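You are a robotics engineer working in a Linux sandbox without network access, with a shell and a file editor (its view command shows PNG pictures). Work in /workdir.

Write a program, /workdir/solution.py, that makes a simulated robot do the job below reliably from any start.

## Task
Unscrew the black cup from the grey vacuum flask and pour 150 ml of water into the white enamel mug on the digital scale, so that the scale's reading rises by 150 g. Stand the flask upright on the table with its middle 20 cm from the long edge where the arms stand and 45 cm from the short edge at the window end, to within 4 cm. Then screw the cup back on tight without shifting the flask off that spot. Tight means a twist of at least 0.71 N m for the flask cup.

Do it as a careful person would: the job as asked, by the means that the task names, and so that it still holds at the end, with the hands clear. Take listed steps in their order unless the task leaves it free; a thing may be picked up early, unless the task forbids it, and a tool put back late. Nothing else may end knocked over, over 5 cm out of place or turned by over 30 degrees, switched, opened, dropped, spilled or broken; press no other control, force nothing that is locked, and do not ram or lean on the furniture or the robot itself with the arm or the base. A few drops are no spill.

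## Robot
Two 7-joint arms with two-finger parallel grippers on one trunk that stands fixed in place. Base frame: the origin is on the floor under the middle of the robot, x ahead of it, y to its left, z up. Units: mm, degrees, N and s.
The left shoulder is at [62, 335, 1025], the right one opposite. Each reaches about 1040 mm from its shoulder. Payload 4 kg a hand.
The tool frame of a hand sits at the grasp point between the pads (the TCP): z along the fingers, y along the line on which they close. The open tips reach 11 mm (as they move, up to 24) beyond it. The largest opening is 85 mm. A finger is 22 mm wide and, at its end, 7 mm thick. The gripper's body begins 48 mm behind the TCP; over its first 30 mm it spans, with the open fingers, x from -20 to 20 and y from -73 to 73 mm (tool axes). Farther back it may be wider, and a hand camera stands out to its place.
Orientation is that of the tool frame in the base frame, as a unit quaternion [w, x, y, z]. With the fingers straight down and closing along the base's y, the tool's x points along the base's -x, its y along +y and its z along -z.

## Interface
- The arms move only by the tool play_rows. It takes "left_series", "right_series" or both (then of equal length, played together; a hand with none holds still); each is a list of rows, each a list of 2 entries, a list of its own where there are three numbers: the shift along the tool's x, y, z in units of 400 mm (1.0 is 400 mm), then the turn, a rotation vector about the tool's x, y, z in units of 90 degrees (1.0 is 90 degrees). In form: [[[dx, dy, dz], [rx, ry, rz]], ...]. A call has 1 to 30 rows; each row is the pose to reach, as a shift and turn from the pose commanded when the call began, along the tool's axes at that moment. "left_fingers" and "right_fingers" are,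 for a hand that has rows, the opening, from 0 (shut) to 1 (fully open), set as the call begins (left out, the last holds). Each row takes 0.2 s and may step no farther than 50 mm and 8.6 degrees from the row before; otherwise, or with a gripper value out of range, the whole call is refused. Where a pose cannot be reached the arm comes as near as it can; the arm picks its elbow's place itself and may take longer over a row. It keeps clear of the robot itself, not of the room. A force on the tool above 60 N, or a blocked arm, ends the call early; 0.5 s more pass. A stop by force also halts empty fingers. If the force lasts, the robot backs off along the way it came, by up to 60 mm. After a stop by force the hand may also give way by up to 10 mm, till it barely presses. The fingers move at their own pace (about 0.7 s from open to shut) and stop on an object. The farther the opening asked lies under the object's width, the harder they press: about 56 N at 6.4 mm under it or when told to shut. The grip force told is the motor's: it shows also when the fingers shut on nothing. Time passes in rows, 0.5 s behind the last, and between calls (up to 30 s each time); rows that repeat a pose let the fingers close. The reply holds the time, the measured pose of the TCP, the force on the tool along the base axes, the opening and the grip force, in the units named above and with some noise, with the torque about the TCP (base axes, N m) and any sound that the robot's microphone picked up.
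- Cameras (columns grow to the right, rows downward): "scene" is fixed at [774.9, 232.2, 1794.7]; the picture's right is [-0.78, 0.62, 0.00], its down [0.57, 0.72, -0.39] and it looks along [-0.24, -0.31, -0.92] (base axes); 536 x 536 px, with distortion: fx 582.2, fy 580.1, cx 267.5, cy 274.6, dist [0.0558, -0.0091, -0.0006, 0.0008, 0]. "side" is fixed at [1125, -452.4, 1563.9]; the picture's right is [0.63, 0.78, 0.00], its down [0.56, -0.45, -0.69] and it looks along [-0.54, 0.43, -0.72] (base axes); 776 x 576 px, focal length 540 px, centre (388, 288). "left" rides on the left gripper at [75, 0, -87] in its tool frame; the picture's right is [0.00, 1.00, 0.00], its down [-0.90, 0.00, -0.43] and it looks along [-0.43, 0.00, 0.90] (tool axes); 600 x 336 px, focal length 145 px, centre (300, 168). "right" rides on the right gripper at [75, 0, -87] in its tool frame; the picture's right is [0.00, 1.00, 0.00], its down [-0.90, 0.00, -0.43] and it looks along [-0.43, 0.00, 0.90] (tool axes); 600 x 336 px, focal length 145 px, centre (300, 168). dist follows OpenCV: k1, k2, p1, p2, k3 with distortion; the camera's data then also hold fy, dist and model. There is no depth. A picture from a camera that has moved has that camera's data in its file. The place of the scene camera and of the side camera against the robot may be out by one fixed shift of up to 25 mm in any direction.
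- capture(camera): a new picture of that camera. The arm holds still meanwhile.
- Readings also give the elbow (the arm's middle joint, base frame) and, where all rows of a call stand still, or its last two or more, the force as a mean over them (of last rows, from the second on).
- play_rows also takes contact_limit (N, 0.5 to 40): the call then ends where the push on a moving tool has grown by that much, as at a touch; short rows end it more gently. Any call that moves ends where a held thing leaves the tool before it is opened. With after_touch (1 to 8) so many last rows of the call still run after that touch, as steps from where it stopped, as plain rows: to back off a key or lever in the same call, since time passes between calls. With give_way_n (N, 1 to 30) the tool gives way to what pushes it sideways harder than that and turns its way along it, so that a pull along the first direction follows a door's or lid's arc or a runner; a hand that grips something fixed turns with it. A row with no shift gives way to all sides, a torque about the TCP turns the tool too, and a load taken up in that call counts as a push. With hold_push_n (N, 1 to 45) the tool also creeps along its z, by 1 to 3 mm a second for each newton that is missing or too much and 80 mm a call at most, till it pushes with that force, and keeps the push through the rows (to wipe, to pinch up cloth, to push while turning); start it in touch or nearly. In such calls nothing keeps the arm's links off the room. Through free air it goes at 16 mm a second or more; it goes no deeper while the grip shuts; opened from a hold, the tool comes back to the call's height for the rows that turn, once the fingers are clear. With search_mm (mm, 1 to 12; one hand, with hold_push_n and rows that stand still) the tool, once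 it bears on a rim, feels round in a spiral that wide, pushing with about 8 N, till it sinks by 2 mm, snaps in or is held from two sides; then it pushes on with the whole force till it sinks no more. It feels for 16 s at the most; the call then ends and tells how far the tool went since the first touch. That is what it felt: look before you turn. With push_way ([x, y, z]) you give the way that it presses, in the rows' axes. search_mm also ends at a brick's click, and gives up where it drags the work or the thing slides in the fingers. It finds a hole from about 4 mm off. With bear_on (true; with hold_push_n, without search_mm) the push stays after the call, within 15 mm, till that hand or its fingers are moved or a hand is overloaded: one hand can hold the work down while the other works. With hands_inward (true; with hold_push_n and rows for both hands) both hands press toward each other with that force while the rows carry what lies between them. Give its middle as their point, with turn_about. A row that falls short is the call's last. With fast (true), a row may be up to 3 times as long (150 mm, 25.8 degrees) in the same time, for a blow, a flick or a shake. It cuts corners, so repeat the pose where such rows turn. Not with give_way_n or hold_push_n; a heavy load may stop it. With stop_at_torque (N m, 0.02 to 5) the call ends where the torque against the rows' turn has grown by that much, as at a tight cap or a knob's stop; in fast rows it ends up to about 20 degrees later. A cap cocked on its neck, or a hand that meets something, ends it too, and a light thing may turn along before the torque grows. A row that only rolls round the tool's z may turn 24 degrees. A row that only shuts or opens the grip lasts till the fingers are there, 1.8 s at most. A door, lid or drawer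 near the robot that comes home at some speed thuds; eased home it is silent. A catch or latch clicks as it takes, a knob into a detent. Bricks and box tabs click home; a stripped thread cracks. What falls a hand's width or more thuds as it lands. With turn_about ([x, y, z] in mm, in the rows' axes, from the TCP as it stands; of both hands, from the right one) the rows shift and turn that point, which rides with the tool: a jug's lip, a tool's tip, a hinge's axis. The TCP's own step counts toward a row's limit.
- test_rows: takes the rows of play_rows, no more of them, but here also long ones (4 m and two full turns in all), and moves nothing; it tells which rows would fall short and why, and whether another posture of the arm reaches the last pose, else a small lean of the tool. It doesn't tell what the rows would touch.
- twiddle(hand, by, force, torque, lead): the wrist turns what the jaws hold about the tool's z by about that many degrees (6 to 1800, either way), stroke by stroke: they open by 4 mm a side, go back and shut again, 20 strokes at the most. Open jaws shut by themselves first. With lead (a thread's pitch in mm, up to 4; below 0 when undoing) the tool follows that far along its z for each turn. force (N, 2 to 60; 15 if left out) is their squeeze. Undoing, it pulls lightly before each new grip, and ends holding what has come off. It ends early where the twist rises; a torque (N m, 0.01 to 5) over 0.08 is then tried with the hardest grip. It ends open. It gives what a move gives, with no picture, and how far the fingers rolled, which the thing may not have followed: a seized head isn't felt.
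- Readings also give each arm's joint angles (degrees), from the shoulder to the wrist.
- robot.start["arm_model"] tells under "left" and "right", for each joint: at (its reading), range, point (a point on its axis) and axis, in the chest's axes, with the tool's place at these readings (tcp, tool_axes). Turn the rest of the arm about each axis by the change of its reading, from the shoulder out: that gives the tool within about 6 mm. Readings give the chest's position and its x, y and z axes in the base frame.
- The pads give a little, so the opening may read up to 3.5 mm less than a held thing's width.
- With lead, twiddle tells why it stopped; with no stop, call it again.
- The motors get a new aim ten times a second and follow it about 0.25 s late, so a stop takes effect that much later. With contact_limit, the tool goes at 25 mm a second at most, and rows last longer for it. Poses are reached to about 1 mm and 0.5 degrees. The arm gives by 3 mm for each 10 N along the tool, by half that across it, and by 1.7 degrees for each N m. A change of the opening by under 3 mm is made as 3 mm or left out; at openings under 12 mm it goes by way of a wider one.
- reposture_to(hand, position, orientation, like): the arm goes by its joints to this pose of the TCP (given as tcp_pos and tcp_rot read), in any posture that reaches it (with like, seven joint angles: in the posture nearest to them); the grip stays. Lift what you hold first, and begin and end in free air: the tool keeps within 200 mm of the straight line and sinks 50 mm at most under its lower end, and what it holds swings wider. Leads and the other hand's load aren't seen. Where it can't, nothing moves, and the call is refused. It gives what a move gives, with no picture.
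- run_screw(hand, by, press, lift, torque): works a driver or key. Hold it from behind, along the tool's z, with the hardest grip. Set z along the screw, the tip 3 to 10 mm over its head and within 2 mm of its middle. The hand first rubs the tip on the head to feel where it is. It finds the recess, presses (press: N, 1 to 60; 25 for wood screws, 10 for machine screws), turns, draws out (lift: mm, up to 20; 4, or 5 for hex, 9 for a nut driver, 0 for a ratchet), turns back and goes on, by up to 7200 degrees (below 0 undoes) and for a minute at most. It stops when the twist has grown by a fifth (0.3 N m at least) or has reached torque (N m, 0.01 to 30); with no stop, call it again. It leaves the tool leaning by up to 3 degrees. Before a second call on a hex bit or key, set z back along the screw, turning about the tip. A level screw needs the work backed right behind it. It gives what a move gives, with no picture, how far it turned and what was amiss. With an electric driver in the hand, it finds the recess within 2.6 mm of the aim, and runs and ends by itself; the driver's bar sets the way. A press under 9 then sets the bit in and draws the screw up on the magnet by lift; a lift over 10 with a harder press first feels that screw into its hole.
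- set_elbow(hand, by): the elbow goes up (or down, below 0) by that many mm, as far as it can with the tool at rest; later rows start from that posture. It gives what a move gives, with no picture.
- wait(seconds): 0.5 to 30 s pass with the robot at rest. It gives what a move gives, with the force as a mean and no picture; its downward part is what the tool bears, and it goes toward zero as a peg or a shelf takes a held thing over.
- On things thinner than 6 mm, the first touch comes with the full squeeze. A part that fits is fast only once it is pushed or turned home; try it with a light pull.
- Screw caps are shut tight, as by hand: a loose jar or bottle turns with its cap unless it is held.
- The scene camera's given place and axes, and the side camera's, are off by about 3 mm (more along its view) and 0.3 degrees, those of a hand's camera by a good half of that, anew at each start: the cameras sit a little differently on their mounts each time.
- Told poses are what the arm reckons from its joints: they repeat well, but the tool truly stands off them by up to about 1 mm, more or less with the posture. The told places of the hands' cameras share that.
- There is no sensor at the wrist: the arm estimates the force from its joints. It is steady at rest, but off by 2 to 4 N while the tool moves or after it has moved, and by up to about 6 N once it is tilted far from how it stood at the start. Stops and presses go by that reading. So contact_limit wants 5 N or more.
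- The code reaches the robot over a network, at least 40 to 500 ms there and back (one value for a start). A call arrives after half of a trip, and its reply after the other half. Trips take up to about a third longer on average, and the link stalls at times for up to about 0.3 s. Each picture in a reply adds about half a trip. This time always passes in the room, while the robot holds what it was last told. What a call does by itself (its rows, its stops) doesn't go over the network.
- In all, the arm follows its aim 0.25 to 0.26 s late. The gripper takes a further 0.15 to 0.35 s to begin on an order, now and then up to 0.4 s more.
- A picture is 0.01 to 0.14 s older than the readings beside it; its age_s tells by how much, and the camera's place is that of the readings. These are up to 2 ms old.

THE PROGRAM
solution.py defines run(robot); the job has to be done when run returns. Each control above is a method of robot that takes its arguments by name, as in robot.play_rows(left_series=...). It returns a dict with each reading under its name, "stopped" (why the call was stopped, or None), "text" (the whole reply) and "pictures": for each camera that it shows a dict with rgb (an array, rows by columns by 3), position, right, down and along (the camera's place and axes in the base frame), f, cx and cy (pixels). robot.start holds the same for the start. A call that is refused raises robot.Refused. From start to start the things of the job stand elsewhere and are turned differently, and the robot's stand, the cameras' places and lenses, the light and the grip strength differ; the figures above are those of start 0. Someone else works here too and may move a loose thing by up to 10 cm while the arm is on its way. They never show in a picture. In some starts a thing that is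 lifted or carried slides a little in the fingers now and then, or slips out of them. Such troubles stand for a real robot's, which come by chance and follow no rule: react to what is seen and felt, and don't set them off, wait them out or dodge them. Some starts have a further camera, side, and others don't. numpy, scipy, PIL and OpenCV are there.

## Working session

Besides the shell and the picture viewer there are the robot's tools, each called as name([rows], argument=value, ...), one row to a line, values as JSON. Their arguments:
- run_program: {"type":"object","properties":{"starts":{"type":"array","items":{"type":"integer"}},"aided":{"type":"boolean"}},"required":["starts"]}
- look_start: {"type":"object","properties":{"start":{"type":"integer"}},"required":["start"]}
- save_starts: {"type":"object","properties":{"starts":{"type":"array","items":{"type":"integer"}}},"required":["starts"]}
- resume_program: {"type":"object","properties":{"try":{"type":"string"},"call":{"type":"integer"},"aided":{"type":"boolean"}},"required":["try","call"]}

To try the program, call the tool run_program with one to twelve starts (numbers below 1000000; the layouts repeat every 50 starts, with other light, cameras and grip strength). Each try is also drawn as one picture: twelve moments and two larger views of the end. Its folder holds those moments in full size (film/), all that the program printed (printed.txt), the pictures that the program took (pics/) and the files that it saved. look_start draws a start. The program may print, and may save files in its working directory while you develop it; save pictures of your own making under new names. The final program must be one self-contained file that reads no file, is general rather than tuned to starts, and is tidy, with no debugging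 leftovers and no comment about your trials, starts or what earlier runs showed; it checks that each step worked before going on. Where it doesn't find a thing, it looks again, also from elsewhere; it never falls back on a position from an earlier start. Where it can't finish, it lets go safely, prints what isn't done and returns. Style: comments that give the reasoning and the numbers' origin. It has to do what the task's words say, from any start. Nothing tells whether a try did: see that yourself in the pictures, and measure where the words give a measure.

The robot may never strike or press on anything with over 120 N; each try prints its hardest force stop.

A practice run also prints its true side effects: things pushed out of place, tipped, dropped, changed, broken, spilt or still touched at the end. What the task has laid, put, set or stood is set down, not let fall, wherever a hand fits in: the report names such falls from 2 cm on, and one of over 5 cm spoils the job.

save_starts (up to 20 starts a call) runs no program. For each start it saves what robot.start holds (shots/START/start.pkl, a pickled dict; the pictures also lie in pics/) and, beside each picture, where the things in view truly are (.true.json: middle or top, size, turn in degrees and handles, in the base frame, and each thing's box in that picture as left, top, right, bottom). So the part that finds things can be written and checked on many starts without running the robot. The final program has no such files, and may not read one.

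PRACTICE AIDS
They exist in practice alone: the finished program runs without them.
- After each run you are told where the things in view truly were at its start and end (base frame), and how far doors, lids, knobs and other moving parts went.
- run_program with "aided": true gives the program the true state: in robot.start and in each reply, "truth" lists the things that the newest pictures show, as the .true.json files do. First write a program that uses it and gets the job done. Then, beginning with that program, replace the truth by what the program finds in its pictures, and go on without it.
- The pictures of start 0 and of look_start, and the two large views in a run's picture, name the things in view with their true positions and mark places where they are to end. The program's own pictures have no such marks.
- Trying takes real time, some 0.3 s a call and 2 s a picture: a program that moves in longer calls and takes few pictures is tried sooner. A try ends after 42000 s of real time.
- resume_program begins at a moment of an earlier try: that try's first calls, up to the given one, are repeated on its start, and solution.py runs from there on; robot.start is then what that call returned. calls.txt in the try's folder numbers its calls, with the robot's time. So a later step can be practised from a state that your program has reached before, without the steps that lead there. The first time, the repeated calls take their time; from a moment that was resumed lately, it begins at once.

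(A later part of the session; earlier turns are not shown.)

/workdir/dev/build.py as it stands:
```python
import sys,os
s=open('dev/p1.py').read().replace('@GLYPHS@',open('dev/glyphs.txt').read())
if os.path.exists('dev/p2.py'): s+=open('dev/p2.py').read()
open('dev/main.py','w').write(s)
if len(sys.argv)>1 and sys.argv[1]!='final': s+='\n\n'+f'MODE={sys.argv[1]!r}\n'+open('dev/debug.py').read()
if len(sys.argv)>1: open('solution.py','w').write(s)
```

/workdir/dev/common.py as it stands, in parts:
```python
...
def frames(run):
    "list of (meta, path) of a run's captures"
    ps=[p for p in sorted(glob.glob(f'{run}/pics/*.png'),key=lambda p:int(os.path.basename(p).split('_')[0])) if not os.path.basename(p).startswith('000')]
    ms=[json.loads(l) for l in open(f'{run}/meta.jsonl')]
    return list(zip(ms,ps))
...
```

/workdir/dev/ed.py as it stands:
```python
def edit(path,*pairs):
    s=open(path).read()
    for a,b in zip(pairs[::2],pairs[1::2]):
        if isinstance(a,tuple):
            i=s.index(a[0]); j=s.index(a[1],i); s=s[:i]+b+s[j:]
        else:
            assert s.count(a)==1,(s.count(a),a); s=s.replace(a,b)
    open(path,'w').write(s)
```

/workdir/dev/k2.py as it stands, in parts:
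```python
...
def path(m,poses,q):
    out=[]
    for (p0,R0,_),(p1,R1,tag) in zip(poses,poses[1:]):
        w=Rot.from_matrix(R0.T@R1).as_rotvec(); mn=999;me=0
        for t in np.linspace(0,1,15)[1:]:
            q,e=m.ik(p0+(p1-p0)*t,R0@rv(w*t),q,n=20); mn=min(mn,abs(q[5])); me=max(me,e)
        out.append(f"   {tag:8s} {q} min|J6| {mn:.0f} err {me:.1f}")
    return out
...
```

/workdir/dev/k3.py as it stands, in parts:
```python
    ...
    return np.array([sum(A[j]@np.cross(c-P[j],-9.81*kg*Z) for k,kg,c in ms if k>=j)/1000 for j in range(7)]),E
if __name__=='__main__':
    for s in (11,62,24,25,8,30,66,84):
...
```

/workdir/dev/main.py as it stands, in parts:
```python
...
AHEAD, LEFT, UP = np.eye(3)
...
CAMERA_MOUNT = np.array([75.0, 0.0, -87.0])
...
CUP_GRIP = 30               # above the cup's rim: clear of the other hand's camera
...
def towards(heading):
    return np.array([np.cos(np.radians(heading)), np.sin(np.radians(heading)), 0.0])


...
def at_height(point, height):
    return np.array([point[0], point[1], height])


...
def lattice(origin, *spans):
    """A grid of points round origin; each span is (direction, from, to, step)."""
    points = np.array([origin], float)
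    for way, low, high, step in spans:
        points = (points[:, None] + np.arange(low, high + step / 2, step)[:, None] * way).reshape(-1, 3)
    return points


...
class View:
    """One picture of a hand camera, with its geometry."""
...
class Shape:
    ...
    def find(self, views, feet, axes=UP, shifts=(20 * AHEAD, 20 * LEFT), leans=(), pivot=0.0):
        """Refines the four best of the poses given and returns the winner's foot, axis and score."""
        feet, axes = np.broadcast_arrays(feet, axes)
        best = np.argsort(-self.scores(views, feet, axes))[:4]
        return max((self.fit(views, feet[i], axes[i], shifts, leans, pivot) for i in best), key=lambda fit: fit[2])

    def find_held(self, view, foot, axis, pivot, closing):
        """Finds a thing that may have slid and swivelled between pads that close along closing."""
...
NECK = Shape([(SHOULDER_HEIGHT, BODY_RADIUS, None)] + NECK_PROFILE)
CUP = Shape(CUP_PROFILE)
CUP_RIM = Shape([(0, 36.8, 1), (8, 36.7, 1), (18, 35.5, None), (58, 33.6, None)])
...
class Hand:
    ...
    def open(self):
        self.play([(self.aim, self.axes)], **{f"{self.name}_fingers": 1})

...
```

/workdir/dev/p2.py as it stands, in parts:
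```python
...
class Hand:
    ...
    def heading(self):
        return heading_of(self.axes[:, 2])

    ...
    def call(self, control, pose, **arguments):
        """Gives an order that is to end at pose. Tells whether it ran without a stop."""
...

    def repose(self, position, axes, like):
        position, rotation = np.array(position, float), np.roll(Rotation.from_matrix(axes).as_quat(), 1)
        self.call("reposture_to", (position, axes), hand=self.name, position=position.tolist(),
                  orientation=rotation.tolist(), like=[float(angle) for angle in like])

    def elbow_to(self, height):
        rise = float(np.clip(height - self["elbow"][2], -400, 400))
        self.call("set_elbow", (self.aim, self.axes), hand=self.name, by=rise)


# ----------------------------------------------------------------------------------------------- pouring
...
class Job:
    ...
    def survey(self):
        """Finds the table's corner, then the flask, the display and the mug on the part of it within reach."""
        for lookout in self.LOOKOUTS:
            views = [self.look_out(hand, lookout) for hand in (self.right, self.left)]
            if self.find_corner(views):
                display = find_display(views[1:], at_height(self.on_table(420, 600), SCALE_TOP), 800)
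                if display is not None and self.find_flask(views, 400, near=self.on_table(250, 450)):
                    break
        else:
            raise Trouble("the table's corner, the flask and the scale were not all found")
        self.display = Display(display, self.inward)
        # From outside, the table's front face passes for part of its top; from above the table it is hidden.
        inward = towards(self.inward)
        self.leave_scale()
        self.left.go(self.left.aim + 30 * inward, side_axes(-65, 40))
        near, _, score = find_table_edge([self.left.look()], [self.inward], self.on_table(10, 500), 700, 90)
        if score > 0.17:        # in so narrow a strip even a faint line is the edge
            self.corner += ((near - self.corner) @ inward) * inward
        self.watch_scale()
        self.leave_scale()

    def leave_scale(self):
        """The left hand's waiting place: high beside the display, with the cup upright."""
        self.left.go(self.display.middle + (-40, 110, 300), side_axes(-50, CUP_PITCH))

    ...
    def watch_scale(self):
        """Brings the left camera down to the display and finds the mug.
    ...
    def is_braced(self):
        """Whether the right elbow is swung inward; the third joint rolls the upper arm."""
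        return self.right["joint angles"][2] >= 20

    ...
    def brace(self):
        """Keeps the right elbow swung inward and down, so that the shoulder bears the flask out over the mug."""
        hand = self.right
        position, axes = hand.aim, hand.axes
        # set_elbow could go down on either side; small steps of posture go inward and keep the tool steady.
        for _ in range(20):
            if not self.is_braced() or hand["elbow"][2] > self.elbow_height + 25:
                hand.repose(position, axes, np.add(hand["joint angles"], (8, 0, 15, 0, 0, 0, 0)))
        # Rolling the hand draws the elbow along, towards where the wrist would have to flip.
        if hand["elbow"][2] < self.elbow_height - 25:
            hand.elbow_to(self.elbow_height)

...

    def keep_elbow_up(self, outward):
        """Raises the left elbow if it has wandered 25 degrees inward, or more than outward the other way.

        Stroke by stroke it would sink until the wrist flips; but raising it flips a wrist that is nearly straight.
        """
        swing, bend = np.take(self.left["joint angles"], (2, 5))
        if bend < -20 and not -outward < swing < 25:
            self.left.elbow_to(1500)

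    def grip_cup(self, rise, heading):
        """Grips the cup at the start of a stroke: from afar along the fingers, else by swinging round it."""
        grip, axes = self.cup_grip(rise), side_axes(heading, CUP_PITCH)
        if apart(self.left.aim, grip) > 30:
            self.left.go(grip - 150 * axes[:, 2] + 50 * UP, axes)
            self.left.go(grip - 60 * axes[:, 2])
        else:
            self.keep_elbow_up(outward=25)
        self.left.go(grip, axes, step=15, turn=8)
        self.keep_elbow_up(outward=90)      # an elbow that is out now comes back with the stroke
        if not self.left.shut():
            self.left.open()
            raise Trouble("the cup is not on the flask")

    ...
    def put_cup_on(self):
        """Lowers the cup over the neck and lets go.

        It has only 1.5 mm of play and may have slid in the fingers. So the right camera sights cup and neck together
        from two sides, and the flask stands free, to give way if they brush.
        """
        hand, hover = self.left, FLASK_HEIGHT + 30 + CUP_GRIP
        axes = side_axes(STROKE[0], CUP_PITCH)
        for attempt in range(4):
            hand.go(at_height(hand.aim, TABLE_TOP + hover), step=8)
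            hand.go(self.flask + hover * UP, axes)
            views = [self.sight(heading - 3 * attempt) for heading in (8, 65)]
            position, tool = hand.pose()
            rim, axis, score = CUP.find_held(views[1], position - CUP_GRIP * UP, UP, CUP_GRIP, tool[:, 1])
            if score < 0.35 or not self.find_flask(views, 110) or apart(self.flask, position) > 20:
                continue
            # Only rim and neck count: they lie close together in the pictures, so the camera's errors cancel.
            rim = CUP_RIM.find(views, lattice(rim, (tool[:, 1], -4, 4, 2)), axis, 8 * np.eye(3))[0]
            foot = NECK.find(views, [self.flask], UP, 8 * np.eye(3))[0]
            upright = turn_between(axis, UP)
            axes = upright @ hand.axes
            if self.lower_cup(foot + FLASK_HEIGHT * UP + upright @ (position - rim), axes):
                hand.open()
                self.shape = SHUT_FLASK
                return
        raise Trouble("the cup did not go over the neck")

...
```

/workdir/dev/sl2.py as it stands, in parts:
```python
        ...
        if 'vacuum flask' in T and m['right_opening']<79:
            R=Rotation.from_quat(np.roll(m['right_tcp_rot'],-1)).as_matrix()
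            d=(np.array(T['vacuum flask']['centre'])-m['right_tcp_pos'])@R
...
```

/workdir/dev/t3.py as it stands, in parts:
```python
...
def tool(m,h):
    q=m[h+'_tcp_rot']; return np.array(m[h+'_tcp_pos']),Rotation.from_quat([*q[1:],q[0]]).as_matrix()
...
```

```bash
cd /workdir && sed -n '/shut_flask\/leave_scale/,/shut_flask\/grip_flask/p' runs/020_start4/log.txt | sed -E 's/ t=[0-9.]+ w=[0-9]+//; s/ Tz=[^ ]+//' | tr -s ' ' | cut -c1-175; python3 - <<'EOF'
import json
for l in open('/workdir/runs/020_start4/meta.jsonl'):
    m=json.loads(l)
    if m['n'] in (182,187,189,222,224,230): print(m['n'],{k:(v['centre'],v.get('tilt')) for k,v in m['truth'].items() if 'flask' in k},m['left_tcp_pos'])
EOF
for d in runs/01[89]_* runs/020_*; do echo -n "$(grep -c 'lower_cup' $d/log.txt) "; done
```

```text
183 shut_flask/leave_scale L play p=[ 774.2 131. 1068.8] dp=[0.8 0.4 0.8] az=-50 F=[-1.5 -3.2 -1.9] o=74.1 J=[ 28 55 60 91 49 -89 -65] e=1260
184 shut_flask/put_cup_on L play p=[ 774. 131.1 1063.4] dp=[0.6 0.5 0.4] az=-50 F=[-1.1 -3.5 0. ] o=74.1 J=[ 28 56 59 91 49 -89 -64] e=1257
185 shut_flask/put_cup_on L play p=[ 904.8 -149.7 1062.7] dp=[-0.1 -0. -0.3] az=-55 F=[ 0.4 -2.4 -0.8] o=74.1 J=[ 30 74 55 29 49 -49 -96] e=1133
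186 put_cup_on/sight R play p=[ 785.7 -166.9 969.4] dp=[-0.3 -0.5 -0.6] az=8 F=[-1.5 1.3 3.9] o=85.1 J=[ 28 55 17 109 -10 -71 -11] e=1262
188 put_cup_on/sight R play p=[ 854. -258.2 970.6] dp=[-0.2 0.2 0.6] az=65 F=[0.2 2.7 0.6] o=85.1 J=[-11 79 25 38 64 -92 -66] e=1100
 FIND189 shut_flask/put_cup_on cup held [ 907.8 -144.3 1034.5] tilt=1.0 s=0.66 err=[2.2 5.3 0.4] truetilt=2
 FIND189 put_cup_on/find_flask open [ 898.8 -149.7 750. ] tilt=0.0 s=0.51 err=[ 0.8 -0.7 0.5] truetilt=0
 FIND189 shut_flask/put_cup_on ? [ 907.5 -145.3 1034.5] tilt=1.0 s=0.34 
 FIND189 shut_flask/put_cup_on ? [ 898.4 -149.9 750.1] tilt=0.0 s=0.42 
190 put_cup_on/lower_cup L play p=[ 895.1 -153.8 1036.9] dp=[-0.3 0.2 0.3] az=-55 F=[-2.1 -2. 0.4] o=74.1 J=[ 32 75 55 36 44 -51 -89] e=1128
191 put_cup_on/lower_cup L play p=[ 896.4 -153.4 1036.6] dp=[0.4 0.4 0.2] az=-55 F=[-0.6 -3. -0.8] o=74.1 J=[ 32 75 55 35 44 -51 -89] e=1127
192 put_cup_on/lower_cup L play p=[ 895.5 -153.8 1037.7] dp=[0.2 0.2 1.1] az=-55 F=[ 0.2 -2.2 -0.2] o=74.1 J=[ 32 75 55 36 44 -51 -89] e=1128
193 put_cup_on/lower_cup L play p=[ 895.1 -153.8 1033.1] dp=[-0.2 0.2 9.5] az=-55 F=[-0.6 -2.5 8.2] o=74.1 J=[ 32 75 55 36 43 -51 -87] e=1126
194 put_cup_on/lower_cup L play p=[ 895.4 -153.8 1036.9] dp=[0.1 0.2 0.3] az=-55 F=[-0.9 -2.5 0. ] o=74.1 J=[ 32 75 55 36 44 -51 -89] e=1129
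195 put_cup_on/lower_cup L play p=[ 896.3 -152.2 1036.8] dp=[ 0.6 -0.1 0.3] az=-55 F=[-1.8 -3.6 -0.6] o=74.1 J=[ 32 75 55 35 44 -51 -89] e=1128
196 put_cup_on/lower_cup L play p=[ 895.8 -151.3 1036.7] dp=[0.7 0.5 0.2] az=-55 F=[-1.3 -3.8 -0.1] o=74.1 J=[ 32 75 54 36 44 -51 -88] e=1129
197 put_cup_on/lower_cup L play p=[ 895. -151.8 1037. ] dp=[0. 0.6 0.5] az=-55 F=[-1.2 -3.5 -0.4] o=74.1 J=[ 32 75 54 36 44 -51 -88] e=1130
198 put_cup_on/lower_cup L play p=[ 896.2 -151.8 1037.2] dp=[0.5 0.7 0.9] az=-55 F=[-0.9 -2.4 -0.5] o=74.1 J=[ 32 75 54 36 44 -51 -89] e=1128
199 put_cup_on/lower_cup L play p=[ 895.9 -152.4 1033.1] dp=[0.2 0.1 9.8] az=-55 F=[-0.6 -2. 7.8] o=74.1 J=[ 32 75 54 36 43 -51 -87] e=1126
200 put_cup_on/lower_cup L play p=[ 895.9 -152.3 1037. ] dp=[0.2 0.2 0.7] az=-55 F=[-2.3 -2.9 -0.4] o=74.1 J=[ 32 75 54 36 44 -51 -89] e=1129
201 put_cup_on/lower_cup L play p=[ 893.9 -154. 1036.8] dp=[-0.2 0.7 0.7] az=-55 F=[-1.1 -2.1 0.4] o=74.1 J=[ 32 75 54 36 44 -51 -88] e=1130
202 put_cup_on/lower_cup L play p=[ 894.4 -155.3 1036.8] dp=[-0. -0.2 0.8] az=-55 F=[-1. -2.2 -0.6] o=74.1 J=[ 32 75 54 36 44 -51 -88] e=1130
203 put_cup_on/lower_cup L play p=[ 894.1 -154.2 1036.5] dp=[-0.1 0.1 0.5] az=-55 F=[-1.7 -4.2 0.1] o=74.1 J=[ 32 75 54 36 44 -51 -88] e=1130
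204 put_cup_on/lower_cup L play p=[ 894.1 -154.4 1033. ] dp=[-0.1 -0.1 10. ] az=-55 F=[ 0.3 -0.8 7.6] o=74.1 J=[ 32 75 54 36 44 -51 -86] e=1128
205 put_cup_on/lower_cup L play p=[ 894.3 -154. 1035.8] dp=[ 0.1 0.3 -0.2] az=-55 F=[-1.9 -3.7 0.5] o=74.1 J=[ 32 75 54 36 45 -51 -88] e=1130
206 put_cup_on/lower_cup L play p=[ 897.1 -154.7 1037.5] dp=[-0. 0. 0.5] az=-55 F=[-0.9 -2.6 -0.7] o=74.1 J=[ 32 75 54 34 45 -50 -89] e=1128
207 put_cup_on/lower_cup L play p=[ 897.1 -154.6 1033. ] dp=[-0. 0.1 9. ] az=-55 F=[ 0. -3.2 7.1] o=74.1 J=[ 32 75 53 35 44 -50 -87] e=1126
208 put_cup_on/lower_cup L play p=[ 897. -154.5 1037.2] dp=[-0.1 0.2 0.2] az=-55 F=[-1.4 -3. -1.5] o=74.1 J=[ 32 75 53 34 45 -50 -89] e=1128
209 put_cup_on/lower_cup L play p=[ 894.2 -153.2 1037.6] dp=[-0.2 -0.2 1.1] az=-55 F=[-2.1 -2.4 0.6] o=74.1 J=[ 32 74 53 36 45 -51 -88] e=1132
210 put_cup_on/lower_cup L play p=[ 894.2 -153. 1032.7] dp=[-0.2 -0. 9.2] az=-55 F=[-0.1 -2.3 7.7] o=74.1 J=[ 32 75 53 37 44 -51 -86] e=1130
211 put_cup_on/lower_cup L play p=[ 894.3 -152.8 1036.7] dp=[-0.1 0.2 0.2] az=-55 F=[-1. -2.6 0.7] o=74.1 J=[ 32 75 55 36 44 -51 -88] e=1130
212 put_cup_on/lower_cup L play p=[ 896.2 -154.8 1036.7] dp=[0.4 0.7 0.1] az=-55 F=[-1.2 -3. -0.2] o=74.1 J=[ 32 75 55 35 44 -51 -89] e=1127
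213 put_cup_on/lower_cup L play p=[ 895.9 -155.5 1036.1] dp=[ 0.6 0.5 -0.6] az=-55 F=[-1.1 -2.7 0. ] o=74.1 J=[ 32 75 55 35 44 -51 -89] e=1127
214 put_cup_on/lower_cup L play p=[ 895.4 -155.5 1032.7] dp=[0.1 0.5 9. ] az=-55 F=[ 0.4 -2.9 8.3] o=74.1 J=[ 32 76 54 36 43 -51 -87] e=1125
215 put_cup_on/lower_cup L play p=[ 895.3 -155.6 1036.7] dp=[-0. 0.4 0. ] az=-55 F=[-1. -2.1 0.2] o=74.1 J=[ 32 75 54 35 44 -51 -89] e=1128
216 put_cup_on/lower_cup L play p=[ 897.3 -152.5 1037.5] dp=[0.1 0.6 0.7] az=-55 F=[-0.9 -2.2 -0.3] o=74.1 J=[ 32 75 54 35 45 -51 -89] e=1127
217 put_cup_on/lower_cup L play p=[ 897.1 -152.4 1032.5] dp=[-0.1 0.7 8.7] az=-55 F=[ 0.3 -3.5 7.7] o=74.1 J=[ 32 76 54 35 44 -51 -87] e=1125
218 put_cup_on/lower_cup L play p=[ 897.1 -152.4 1038.2] dp=[-0.1 0.7 1.4] az=-55 F=[-1.2 -3.4 -0.2] o=74.1 J=[ 32 75 54 35 45 -51 -89] e=1129
219 shut_flask/put_cup_on L play p=[ 898. -152.6 1063.8] dp=[0.8 0.5 0.8] az=-55 F=[-1.2 -2.1 -0.1] o=74.1 J=[ 31 74 54 33 48 -50 -93] e=1139
220 shut_flask/put_cup_on L play p=[ 899.4 -149.4 1063.9] dp=[0.6 0.3 0.9] az=-55 F=[-1.7 -3.2 -0.6] o=74.1 J=[ 31 74 54 33 48 -50 -93] e=1139
221 put_cup_on/sight R play p=[ 779.1 -160.7 970.6] dp=[-0.1 -0.5 0.6] az=5 F=[-1.8 0.5 3.7] o=85.1 J=[ 30 55 17 109 -16 -70 -8] e=1264
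223 put_cup_on/sight R play p=[ 842.2 -255.6 970.3] dp=[-0.2 0.1 0.3] az=62 F=[0.3 2.8 2.5] o=85.1 J=[ -8 75 26 50 62 -93 -60] e=1130
 FIND224 shut_flask/put_cup_on cup held [ 902.3 -145.7 1034.3] tilt=0.5 s=0.65 err=[ 2.5 4. -0.7] truetilt=1
 FIND224 put_cup_on/find_flask open [ 898.8 -150.7 750. ] tilt=0.0 s=0.51 err=[ 0.8 -1.7 0.5] truetilt=0
 FIND224 shut_flask/put_cup_on ? [ 900. -151.2 1034.8] tilt=0.5 s=0.45 
 FIND224 shut_flask/put_cup_on ? [ 898.8 -150.7 749.4] tilt=0.0 s=0.35 
225 put_cup_on/lower_cup L play p=[ 897.9 -149.1 1036.1] dp=[ 0.5 -0.1 0.5] az=-55 F=[-0.3 -2.3 0.5] o=74.1 J=[ 31 75 53 35 45 -51 -87] e=1129
226 put_cup_on/lower_cup L play p=[ 897.2 -148.5 1023. ] dp=[-0.2 0.5 0.4] az=-55 F=[-0.4 -3.8 0.7] o=74.1 J=[ 32 76 54 36 42 -52 -86] e=1121
227 put_cup_on/lower_cup L play p=[ 897.2 -148.2 982.4] dp=[-0.2 0.8 4.3] az=-55 F=[-1.8 -1.9 4.4] o=73.7 J=[ 32 79 52 37 39 -52 -81] e=1101
228 shut_flask/put_cup_on L play p=[ 897.9 -148.6 979.2] dp=[0.5 0.4 1.1] az=-55 F=[-0.6 -1.6 0.7] o=85.1 J=[ 32 79 52 37 39 -52 -81] e=1098 left_fingers=1
229 shut_flask/grip_flask R play p=[ 828.5 -220.9 895.7] dp=[0.5 0.5 0.7] az=45 F=[-1.3 2.5 3.4] o=85.1 J=[ 1 72 22 79 47 -86 -36] e=1151
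182 {'vacuum flask': ([898.0, -149.0, 876.0], 0), 'flask cup': ([759.0, 136.0, 841.0], 48)} [757.3, 138.5, 839.0]
187 {'vacuum flask': ([898.0, -149.0, 876.0], 0), 'flask cup': ([906.0, -150.0, 1067.0], 2)} [905.2, -149.3, 1063.5]
189 {'vacuum flask': ([898.0, -149.0, 876.0], 0), 'flask cup': ([906.0, -150.0, 1067.0], 2)} [905.2, -149.3, 1063.2]
222 {'vacuum flask': ([898.0, -149.0, 876.0], 0), 'flask cup': ([900.0, -150.0, 1068.0], 1)} [899.2, -149.9, 1063.7]
224 {'vacuum flask': ([898.0, -149.0, 876.0], 0), 'flask cup': ([900.0, -150.0, 1068.0], 1)} [899.3, -149.6, 1063.9]
230 {'vacuum flask': ([897.0, -151.0, 876.0], 0), 'flask cup': ([897.0, -151.0, 986.0], 0)} [897.8, -148.8, 978.9]
3 5 3 3 5 6 5 4 4 6 4 6 6 0 6 0 6 0 3 3 4 3 4 3 32 3 
```

```bash
cd /workdir && cat > dev/t10.py <<'EOF'
import sys,json,glob,re,pickle; sys.path.insert(0,'dev')
from main import *
from PIL import Image
np.set_printoptions(precision=1,suppress=True,linewidth=200)
def load(d):
    M=[json.loads(l) for l in open(d+'/meta.jsonl')]
    F=[f for f in sorted(glob.glob(d+'/pics/*.png')) if '/000_' not in f]
    assert len(M)==len(F),(d,len(M),len(F))
    return list(zip(M,F))
def pose(m,h): return np.array(m[h+'_tcp_pos']),Rotation.from_quat(np.roll(m[h+'_tcp_rot'],-1)).as_matrix()
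def view(m,f):
    j=json.load(open(f[:-3]+'json')); j['rgb']=np.array(Image.open(f).convert('RGB')); p,R=pose(m,m['cam'])
    return View(j,p+R@CAMERA_MOUNT)
if __name__=='__main__':
  for d in sorted(glob.glob('runs/01[89]_*')+glob.glob('runs/02*')):
    S=[x for x in load(d) if x[0]['tag']=='put_cup_on/sight']
    for a,b in zip(S[::2],S[1::2]):
        views=[view(*a),view(*b)]; position,tool=pose(b[0],'left'); T=b[0]['truth']
        tc=np.array(T['flask cup']['centre']); tf=np.array(T['vacuum flask']['centre'])
        rim,axis,s=CUP.find_held(views[1],position-CUP_GRIP*UP,UP,CUP_GRIP,tool[:,1])
        foot=NECK.find(views,[at_height(tf,750)],UP,8*np.eye(3))[0]
        o=[]
        for L in (lattice(rim,(tool[:,1],-4,4,2)),lattice(rim,(towards(65),-8,8,1)),lattice(rim,(towards(65),-8,8,1),(UP,-1,1,1))):
            r,_,sc=CUP_RIM.find(views,L,axis,8*np.eye(3)); o.append(f'{((r+33*axis-foot)-(tc-tf))[:2]} {sc:.2f}')
        print(d[5:],(rim+33*axis-tc)[:2],'|',' | '.join(o),flush=True)
EOF
python3 dev/t10.py
```

```text
018_start1029 [ 0.1 -0.1] | [-1.1 -0.5] 0.60 | [-1.1 -0.5] 0.60 | [-1.1 -0.5] 0.60
018_start1131 [-1.4  2.7] | [-0.5 -0.2] 0.58 | [-0.5 -0.2] 0.58 | [-0.5 -0.2] 0.58
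018_start118 [3.4 2.3] | [-0.8 -0. ] 0.60 | [-0.8 -0. ] 0.60 | [-0.8 -0. ] 0.60
018_start1232 [-2.1  3.8] | [-0.3 -0.1] 0.58 | [-0.3 -0.1] 0.58 | [-0.3 -0.1] 0.58
018_start219 [2. 3.] | [-0.3  0.1] 0.54 | [-0.3  0.1] 0.54 | [-0.3  0.1] 0.54
018_start320 [-0.1  2.9] | [-0.2  0.6] 0.58 | [-0.2  0.6] 0.58 | [-0.2  0.6] 0.58
018_start421 [2.3 4.6] | [0.3 0.5] 0.39 | [0.3 0.5] 0.39 | [0.2 0.5] 0.51
018_start523 [1.5 1.4] | [ 0.  -0.4] 0.61 | [ 0.  -0.5] 0.61 | [ 0.  -0.5] 0.61
018_start625 [3. 3.] | [ 0.1 -0.5] 0.61 | [ 0.1 -0.6] 0.61 | [ 0.1 -0.6] 0.61
018_start726 [-0.7  2.7] | [-0.7  0.2] 0.57 | [-0.7  0.2] 0.57 | [-0.7  0.2] 0.57
018_start827 [2.9 2.1] | [-0.2 -0.4] 0.59 | [-0.2 -0.5] 0.58 | [-0.2 -0.6] 0.56
018_start928 [4.9 4. ] | [0.6 1.5] 0.55 | [0.6 1.4] 0.55 | [0.6 1.4] 0.55
019_start33 [0.8 1. ] | [-0.1 -0.2] 0.61 | [-0.1 -0.2] 0.61 | [-0.1 -0.2] 0.61
019_start35 [ 2.3 -0.6] | [-0.3  0.2] 0.58 | [-0.3  0.2] 0.58 | [-0.3  0.2] 0.58
019_start37 [0.5 4. ] | [-0.2  0.6] 0.57 | [-0.2  0.6] 0.57 | [-0.2  0.6] 0.57
020_start22 [-1.1  1.6] | [-0.4 -1.2] 0.58 | [-0.4 -1.2] 0.58 | [-0.4 -1.2] 0.58
020_start34 [0.5 0.2] | [ 0.3 -1. ] 0.55 | [ 0.3 -1. ] 0.55 | [ 0.3 -1. ] 0.55
020_start35 [ 2.7 -0.4] | [2.1 0.5] 0.60 | [2.1 0.5] 0.60 | [2.1 0.5] 0.60
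020_start36 [0.5 1.2] | [-0.9 -1.1] 0.54 | [-0.9 -1.1] 0.54 | [-0.9 -1.1] 0.54
020_start38 [ 1.9 -1.4] | [ 0.3 -1. ] 0.57 | [ 0.3 -1. ] 0.57 | [ 0.3 -1. ] 0.57
020_start39 [0.1 1.6] | [-1.1 -1.2] 0.57 | [-1.1 -1.2] 0.57 | [-1.1 -1.2] 0.57
020_start4 [2.2 5.3] | [1.6 5.2] 0.34 | [-0.5 -0.1] 0.42 | [-0.5 -0.2] 0.42
020_start4 [2.5 4. ] | [-0.6  0.2] 0.45 | [-1.1 -1.3] 0.43 | [-1.1 -1.3] 0.43
020_start6 [ 0.9 -0.5] | [-0.  -1.1] 0.58 | [-0.  -1.1] 0.58 | [-0.  -1.1] 0.58
```

```bash
cd /workdir && python3 - <<'EOF'
import sys; sys.path.insert(0,'dev')
from ed import edit
edit('dev/p2.py',
("    def repose(self, position, axes, like):","    def elbow_to("),
'''    def repose(self, position, axes, like):
        """Goes there by the joints, in the posture nearest to like. Tells whether there was a way."""
        position, rotation = np.array(position, float), np.roll(Rotation.from_matrix(axes).as_quat(), 1)
        try:
            return self.call("reposture_to", (position, axes), hand=self.name, position=position.tolist(),
                             orientation=rotation.tolist(), like=[float(angle) for angle in like])
        except self.robot.Refused:
            return False

''',
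'''            if not self.is_braced() or hand["elbow"][2] > self.elbow_height + 25:
                hand.repose(position, axes, np.add(hand["joint angles"], (8, 0, 15, 0, 0, 0, 0)))
''',
'''            low_enough = self.is_braced() and hand["elbow"][2] <= self.elbow_height + 25
            if low_enough or not hand.repose(position, axes, np.add(hand["joint angles"], (8, 0, 15, 0, 0, 0, 0))):
                break
''',
'''            rim = CUP_RIM.find(views, lattice(rim, (tool[:, 1], -4, 4, 2)), axis, 8 * np.eye(3))[0]
''',
'''            line_of_sight = lattice(rim, (towards(self.right.heading()), -8, 8, 1))
            rim = CUP_RIM.find(views, line_of_sight, axis, 8 * np.eye(3))[0]
''',
'''    def keep_elbow_up(self, outward):''','''    def keep_elbow_up(self, outward=90):''',
'''        self.keep_elbow_up(outward=90)      # an elbow that is out now comes back with the stroke''',
'''        self.keep_elbow_up()        # an elbow that is out now comes back with the stroke''',
'''        self.leave_scale()
        self.watch_scale()
        grams = empty''',
'''        self.leave_scale()
        self.keep_elbow_up()        # out of the way of the right one, which swings inward
        self.watch_scale()
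        grams = empty''',
)
EOF
python3 dev/build.py moved && python3 -m py_compile solution.py
```

```text
(no output)
```

run_program(starts=[36,86,75,54,33], aided=true)

```text
start 36: the program ran to its end; ended at 433 s after 251 calls; force stops 0; side effects: none; picture: runs/021_start36/film.png
truly, at the start (base frame, mm): vacuum flask middle [853.0, -173.0, 876.0], turned -3.0 degrees; enamel mug middle [818.0, 5.0, 808.0], turned -90.0 degrees; work table front top [760.0, -100.0, 750.0], turned -90.0 degrees; digital scale tare button middle [714.0, -35.0, 769.0], slid to -0.0 (shut 0.0, open 2.0)
truly, at the end (base frame, mm): vacuum flask middle [803.0, -150.0, 876.0], turned -35.0 degrees; enamel mug middle [818.0, 5.0, 808.0], turned -90.0 degrees; work table front top [760.0, -100.0, 750.0], turned -90.0 degrees; flask cup middle [803.0, -150.0, 982.0], turned 12.0 degrees; marker pen middle [675.0, -420.0, 759.0], turned -70.0 degrees; digital scale tare button middle [714.0, -35.0, 769.0], slid to -0.0 (shut 0.0, open 2.0); rag middle [839.0, -430.0, 751.0], its own corners [[786.0, -357.0, 751.0], [795.0, -506.0, 751.0], [799.0, -509.0, 753.0], [786.0, -360.0, 753.0]], 53% lying open; pick-up magnet middle [710.0, -530.0, 785.0], turned -90.0 degrees; digital scale middle [800.0, 20.0, 759.0], turned -90.0 degrees; counting tub middle [1000.0, -300.0, 775.0], turned -87.0 degrees; reject tub middle [1000.0, -485.0, 775.0], turned -94.0 degrees
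truly, parts that move: digital scale tare button slides from 0 (shut) to 2 (open) mm: -0 at the start, -0 to -0 on the way, -0 at the end
flask belief shifted [ 23.9 -91.9   0. ]
display belief shifted [-12.8  68.8   0. ]
The scale's reading rose by 150 g.
All done.

start 86: the program ran to its end; ended at 472 s after 272 calls; force stops 0; side effects: none; picture: runs/021_start86/film.png
truly, at the start (base frame, mm): vacuum flask middle [853.0, -173.0, 876.0], turned -3.0 degrees; enamel mug middle [818.0, 5.0, 808.0], turned -90.0 degrees; work table front top [760.0, -100.0, 750.0], turned -90.0 degrees
truly, at the end (base frame, mm): vacuum flask middle [801.0, -152.0, 876.0], turned -63.0 degrees; enamel mug middle [818.0, 5.0, 808.0], turned -90.0 degrees; work table front top [760.0, -100.0, 750.0], turned -90.0 degrees; flask cup middle [801.0, -152.0, 982.0], turned -19.0 degrees; marker pen middle [675.0, -420.0, 759.0], turned -70.0 degrees; digital scale tare button middle [714.0, -35.0, 769.0], slid to -0.0 (shut 0.0, open 2.0); rag middle [839.0, -430.0, 751.0], its own corners [[786.0, -357.0, 751.0], [795.0, -506.0, 751.0], [799.0, -509.0, 753.0], [786.0, -360.0, 753.0]], 53% lying open; pick-up magnet middle [710.0, -530.0, 785.0], turned -90.0 degrees; digital scale middle [800.0, 20.0, 759.0], turned -90.0 degrees; counting tub middle [1000.0, -300.0, 775.0], turned -87.0 degrees; reject tub middle [1000.0, -485.0, 775.0], turned -94.0 degrees
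truly, parts that move: digital scale tare button slides from 0 (shut) to 2 (open) mm: -0 at the start, -0 to -0 on the way, -0 at the end
flask belief shifted [-55.5 -77.1   0. ]
display belief shifted [-60.3  35.5   0. ]
The scale's reading rose by 150 g.
All done.

start 75: the program ran to its end; ended at 389 s after 249 calls; force stops 0; side effects: none; picture: runs/021_start75/film.png
truly, at the start (base frame, mm): vacuum flask middle [846.0, -271.0, 876.0], turned 174.0 degrees; enamel mug middle [818.0, 5.0, 808.0], turned -90.0 degrees; work table front top [760.0, -100.0, 750.0], turned -90.0 degrees
truly, at the end (base frame, mm): vacuum flask middle [801.0, -149.0, 876.0], turned 147.0 degrees; enamel mug middle [818.0, 5.0, 808.0], turned -90.0 degrees; work table front top [760.0, -100.0, 750.0], turned -90.0 degrees; flask cup middle [801.0, -149.0, 982.0], turned -147.0 degrees; marker pen middle [675.0, -420.0, 759.0], turned -70.0 degrees; digital scale tare button middle [714.0, -35.0, 769.0], slid to -0.0 (shut 0.0, open 2.0); rag middle [839.0, -430.0, 751.0], its own corners [[786.0, -357.0, 751.0], [795.0, -506.0, 751.0], [799.0, -509.0, 753.0], [786.0, -360.0, 753.0]], 53% lying open; digital scale middle [800.0, 20.0, 759.0], turned -90.0 degrees; pick-up magnet middle [710.0, -530.0, 785.0], turned -90.0 degrees; counting tub middle [1000.0, -300.0, 775.0], turned -87.0 degrees; reject tub middle [1000.0, -485.0, 775.0], turned -94.0 degrees; heaped strip middle [932.0, 173.0, 755.0], turned 1.0 degrees; heaped strip middle [928.0, 185.0, 756.0], turned -38.0 degrees; heaped strip middle [935.0, 182.0, 751.0], turned -60.0 degrees; heaped strip middle [931.0, 192.0, 755.0], turned -48.0 degrees; heaped strip middle [940.0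, 184.0, 753.0], turned -38.0 degrees
truly, parts that move: digital scale tare button slides from 0 (shut) to 2 (open) mm: -0 at the start, -0 to -0 on the way, -0 at the end
flask belief shifted [24.9 91.7  0. ]
display belief shifted [-54.8  43.6   0. ]
The scale's reading rose by 150 g.
All done.

start 54: the program ran to its end; ended at 414 s after 234 calls; force stops 0; side effects: none; picture: runs/021_start54/film.png
truly, at the start (base frame, mm): vacuum flask middle [788.0, -190.0, 876.0], turned 11.0 degrees; enamel mug middle [918.0, 5.0, 808.0], turned -90.0 degrees; work table front top [860.0, -100.0, 750.0], turned -90.0 degrees; flask cup middle [788.0, -190.0, 982.0], turned 11.0 degrees
truly, at the end (base frame, mm): vacuum flask middle [900.0, -150.0, 876.0], turned -35.0 degrees; enamel mug middle [918.0, 5.0, 808.0], turned -90.0 degrees; work table front top [860.0, -100.0, 750.0], turned -90.0 degrees; flask cup middle [900.0, -150.0, 982.0], turned 18.0 degrees; marker pen middle [775.0, -420.0, 759.0], turned -70.0 degrees; digital scale tare button middle [814.0, -35.0, 769.0], slid to -0.0 (shut 0.0, open 2.0); rag middle [939.0, -430.0, 751.0], its own corners [[886.0, -357.0, 751.0], [895.0, -506.0, 751.0], [899.0, -508.0, 753.0], [886.0, -360.0, 753.0]], 53% lying open; digital scale middle [900.0, 20.0, 759.0], turned -90.0 degrees; pick-up magnet middle [810.0, -530.0, 785.0], turned -90.0 degrees; counting tub middle [1100.0, -300.0, 775.0], turned -87.0 degrees; heaped strip middle [1032.0, 174.0, 755.0], turned 1.0 degrees; reject tub middle [1100.0, -485.0, 775.0], turned -94.0 degrees; heaped strip middle [1028.0, 185.0, 756.0], turned -38.0 degrees; heaped strip middle [1035.0, 182.0, 751.0], turned -60.0 degrees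; heaped strip middle [1031.0, 192.0, 755.0], turned -48.0 degrees; heaped strip middle [1040.0, 184.0, 753.0], turned -38.0 degrees
truly, parts that move: digital scale tare button slides from 0 (shut) to 2 (open) mm: -0 at the start, -0 to -0 on the way, -0 at the end
flask belief shifted [ -3.9 -94.9   0. ]
display belief shifted [-47.8  51.2   0. ]
The scale's reading rose by 150 g.
All done.

start 33: the program ran to its end; ended at 425 s after 246 calls; force stops 0; side effects: none; picture: runs/021_start33/film.png
truly, at the start (base frame, mm): vacuum flask middle [760.0, -81.0, 876.0], turned -129.0 degrees; enamel mug middle [818.0, 55.0, 808.0], turned -90.0 degrees; work table front top [760.0, -50.0, 750.0], turned -90.0 degrees; flask cup middle [760.0, -81.0, 982.0], turned -129.0 degrees
truly, at the end (base frame, mm): vacuum flask middle [802.0, -102.0, 876.0], turned 171.0 degrees; enamel mug middle [818.0, 55.0, 808.0], turned -90.0 degrees; work table front top [760.0, -50.0, 750.0], turned -90.0 degrees; flask cup middle [802.0, -102.0, 982.0], turned -136.0 degrees; marker pen middle [675.0, -370.0, 759.0], turned -70.0 degrees; digital scale tare button middle [714.0, 15.0, 769.0], slid to -0.0 (shut 0.0, open 2.0); rag middle [839.0, -380.0, 751.0], its own corners [[786.0, -307.0, 751.0], [795.0, -456.0, 751.0], [799.0, -459.0, 753.0], [786.0, -310.0, 753.0]], 53% lying open; pick-up magnet middle [710.0, -480.0, 785.0], turned -90.0 degrees; digital scale middle [800.0, 70.0, 759.0], turned -90.0 degrees; counting tub middle [1000.0, -250.0, 775.0], turned -87.0 degrees; reject tub middle [1000.0, -435.0, 775.0], turned -94.0 degrees
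truly, parts that move: digital scale tare button slides from 0 (shut) to 2 (open) mm: -0 at the start, -0 to -0 on the way, -0 at the end
flask belief shifted [-42.2 -85.1   0. ]
display belief shifted [-55.2 -43.1   0. ]
The scale's reading rose by 150 g.
All done.
```

```bash
cd /workdir && grep -h '!!' runs/021_*/log.txt | sed -E 's/^ *[0-9]+ t=[0-9.]+ w=[0-9]+ ([^ ]+) ([LR]) ([a-z_]+) .*!!/\1 \2 \3 !!/' | sed -E 's/[0-9.]+/N/g' | cut -c1-200 | sort | uniq -c | sort -rn; for d in runs/021_*; do echo "$d look $(grep -c survey/look_out $d/log.txt) lower $(grep -c 'lower_cup' $d/log.txt) brace $(grep -c 'brace R repo' $d/log.txt) lock $(grep -c LOCK_ON $d/log.txt) $(grep 'pour/keep_elbow_up\|pour/leave' $d/log.txt | grep -o 'J=\[[^]]*\]' | tr -s ' ' | xargs)"; done; python3 dev/build.py wet && python3 -m py_compile solution.py
```

```text
     38 grip_cup/keep_elbow_up L set_ !! left hand out of reach, approached as far as the arm can: row N
      8 shut_flask/tighten L play !! stopped in row N (left hand): the torque grew by the amount asked; the commanded pose is now the measured one
      5 stand_on_spot R set_ !! right hand out of reach, approached as far as the arm can: row N
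      5 pour/keep_elbow_up L set_ !! left hand out of reach, approached as far as the arm can: row N
runs/021_start33 look 6 lower 3 brace 13 lock 3 J=[ 40 50 74 122 54 -107 -53] J=[ 12 30 25 121 64 -76 -34]
runs/021_start36 look 6 lower 5 brace 24 lock 3 J=[ 28 52 69 111 56 -109 -55] J=[ 3 35 24 110 70 -79 -40]
runs/021_start54 look 4 lower 6 brace 9 lock 3 J=[ 32 74 92 100 28 -117 -83] J=[ 3 40 22 99 69 -74 -46]
runs/021_start75 look 6 lower 9 brace 13 lock 3 J=[ 33 49 71 120 58 -108 -50] J=[ 4 30 21 119 69 -77 -34]
runs/021_start86 look 6 lower 6 brace 28 lock 3 J=[ 37 55 80 122 53 -117 -56] J=[ 8 31 26 121 68 -79 -34]
```

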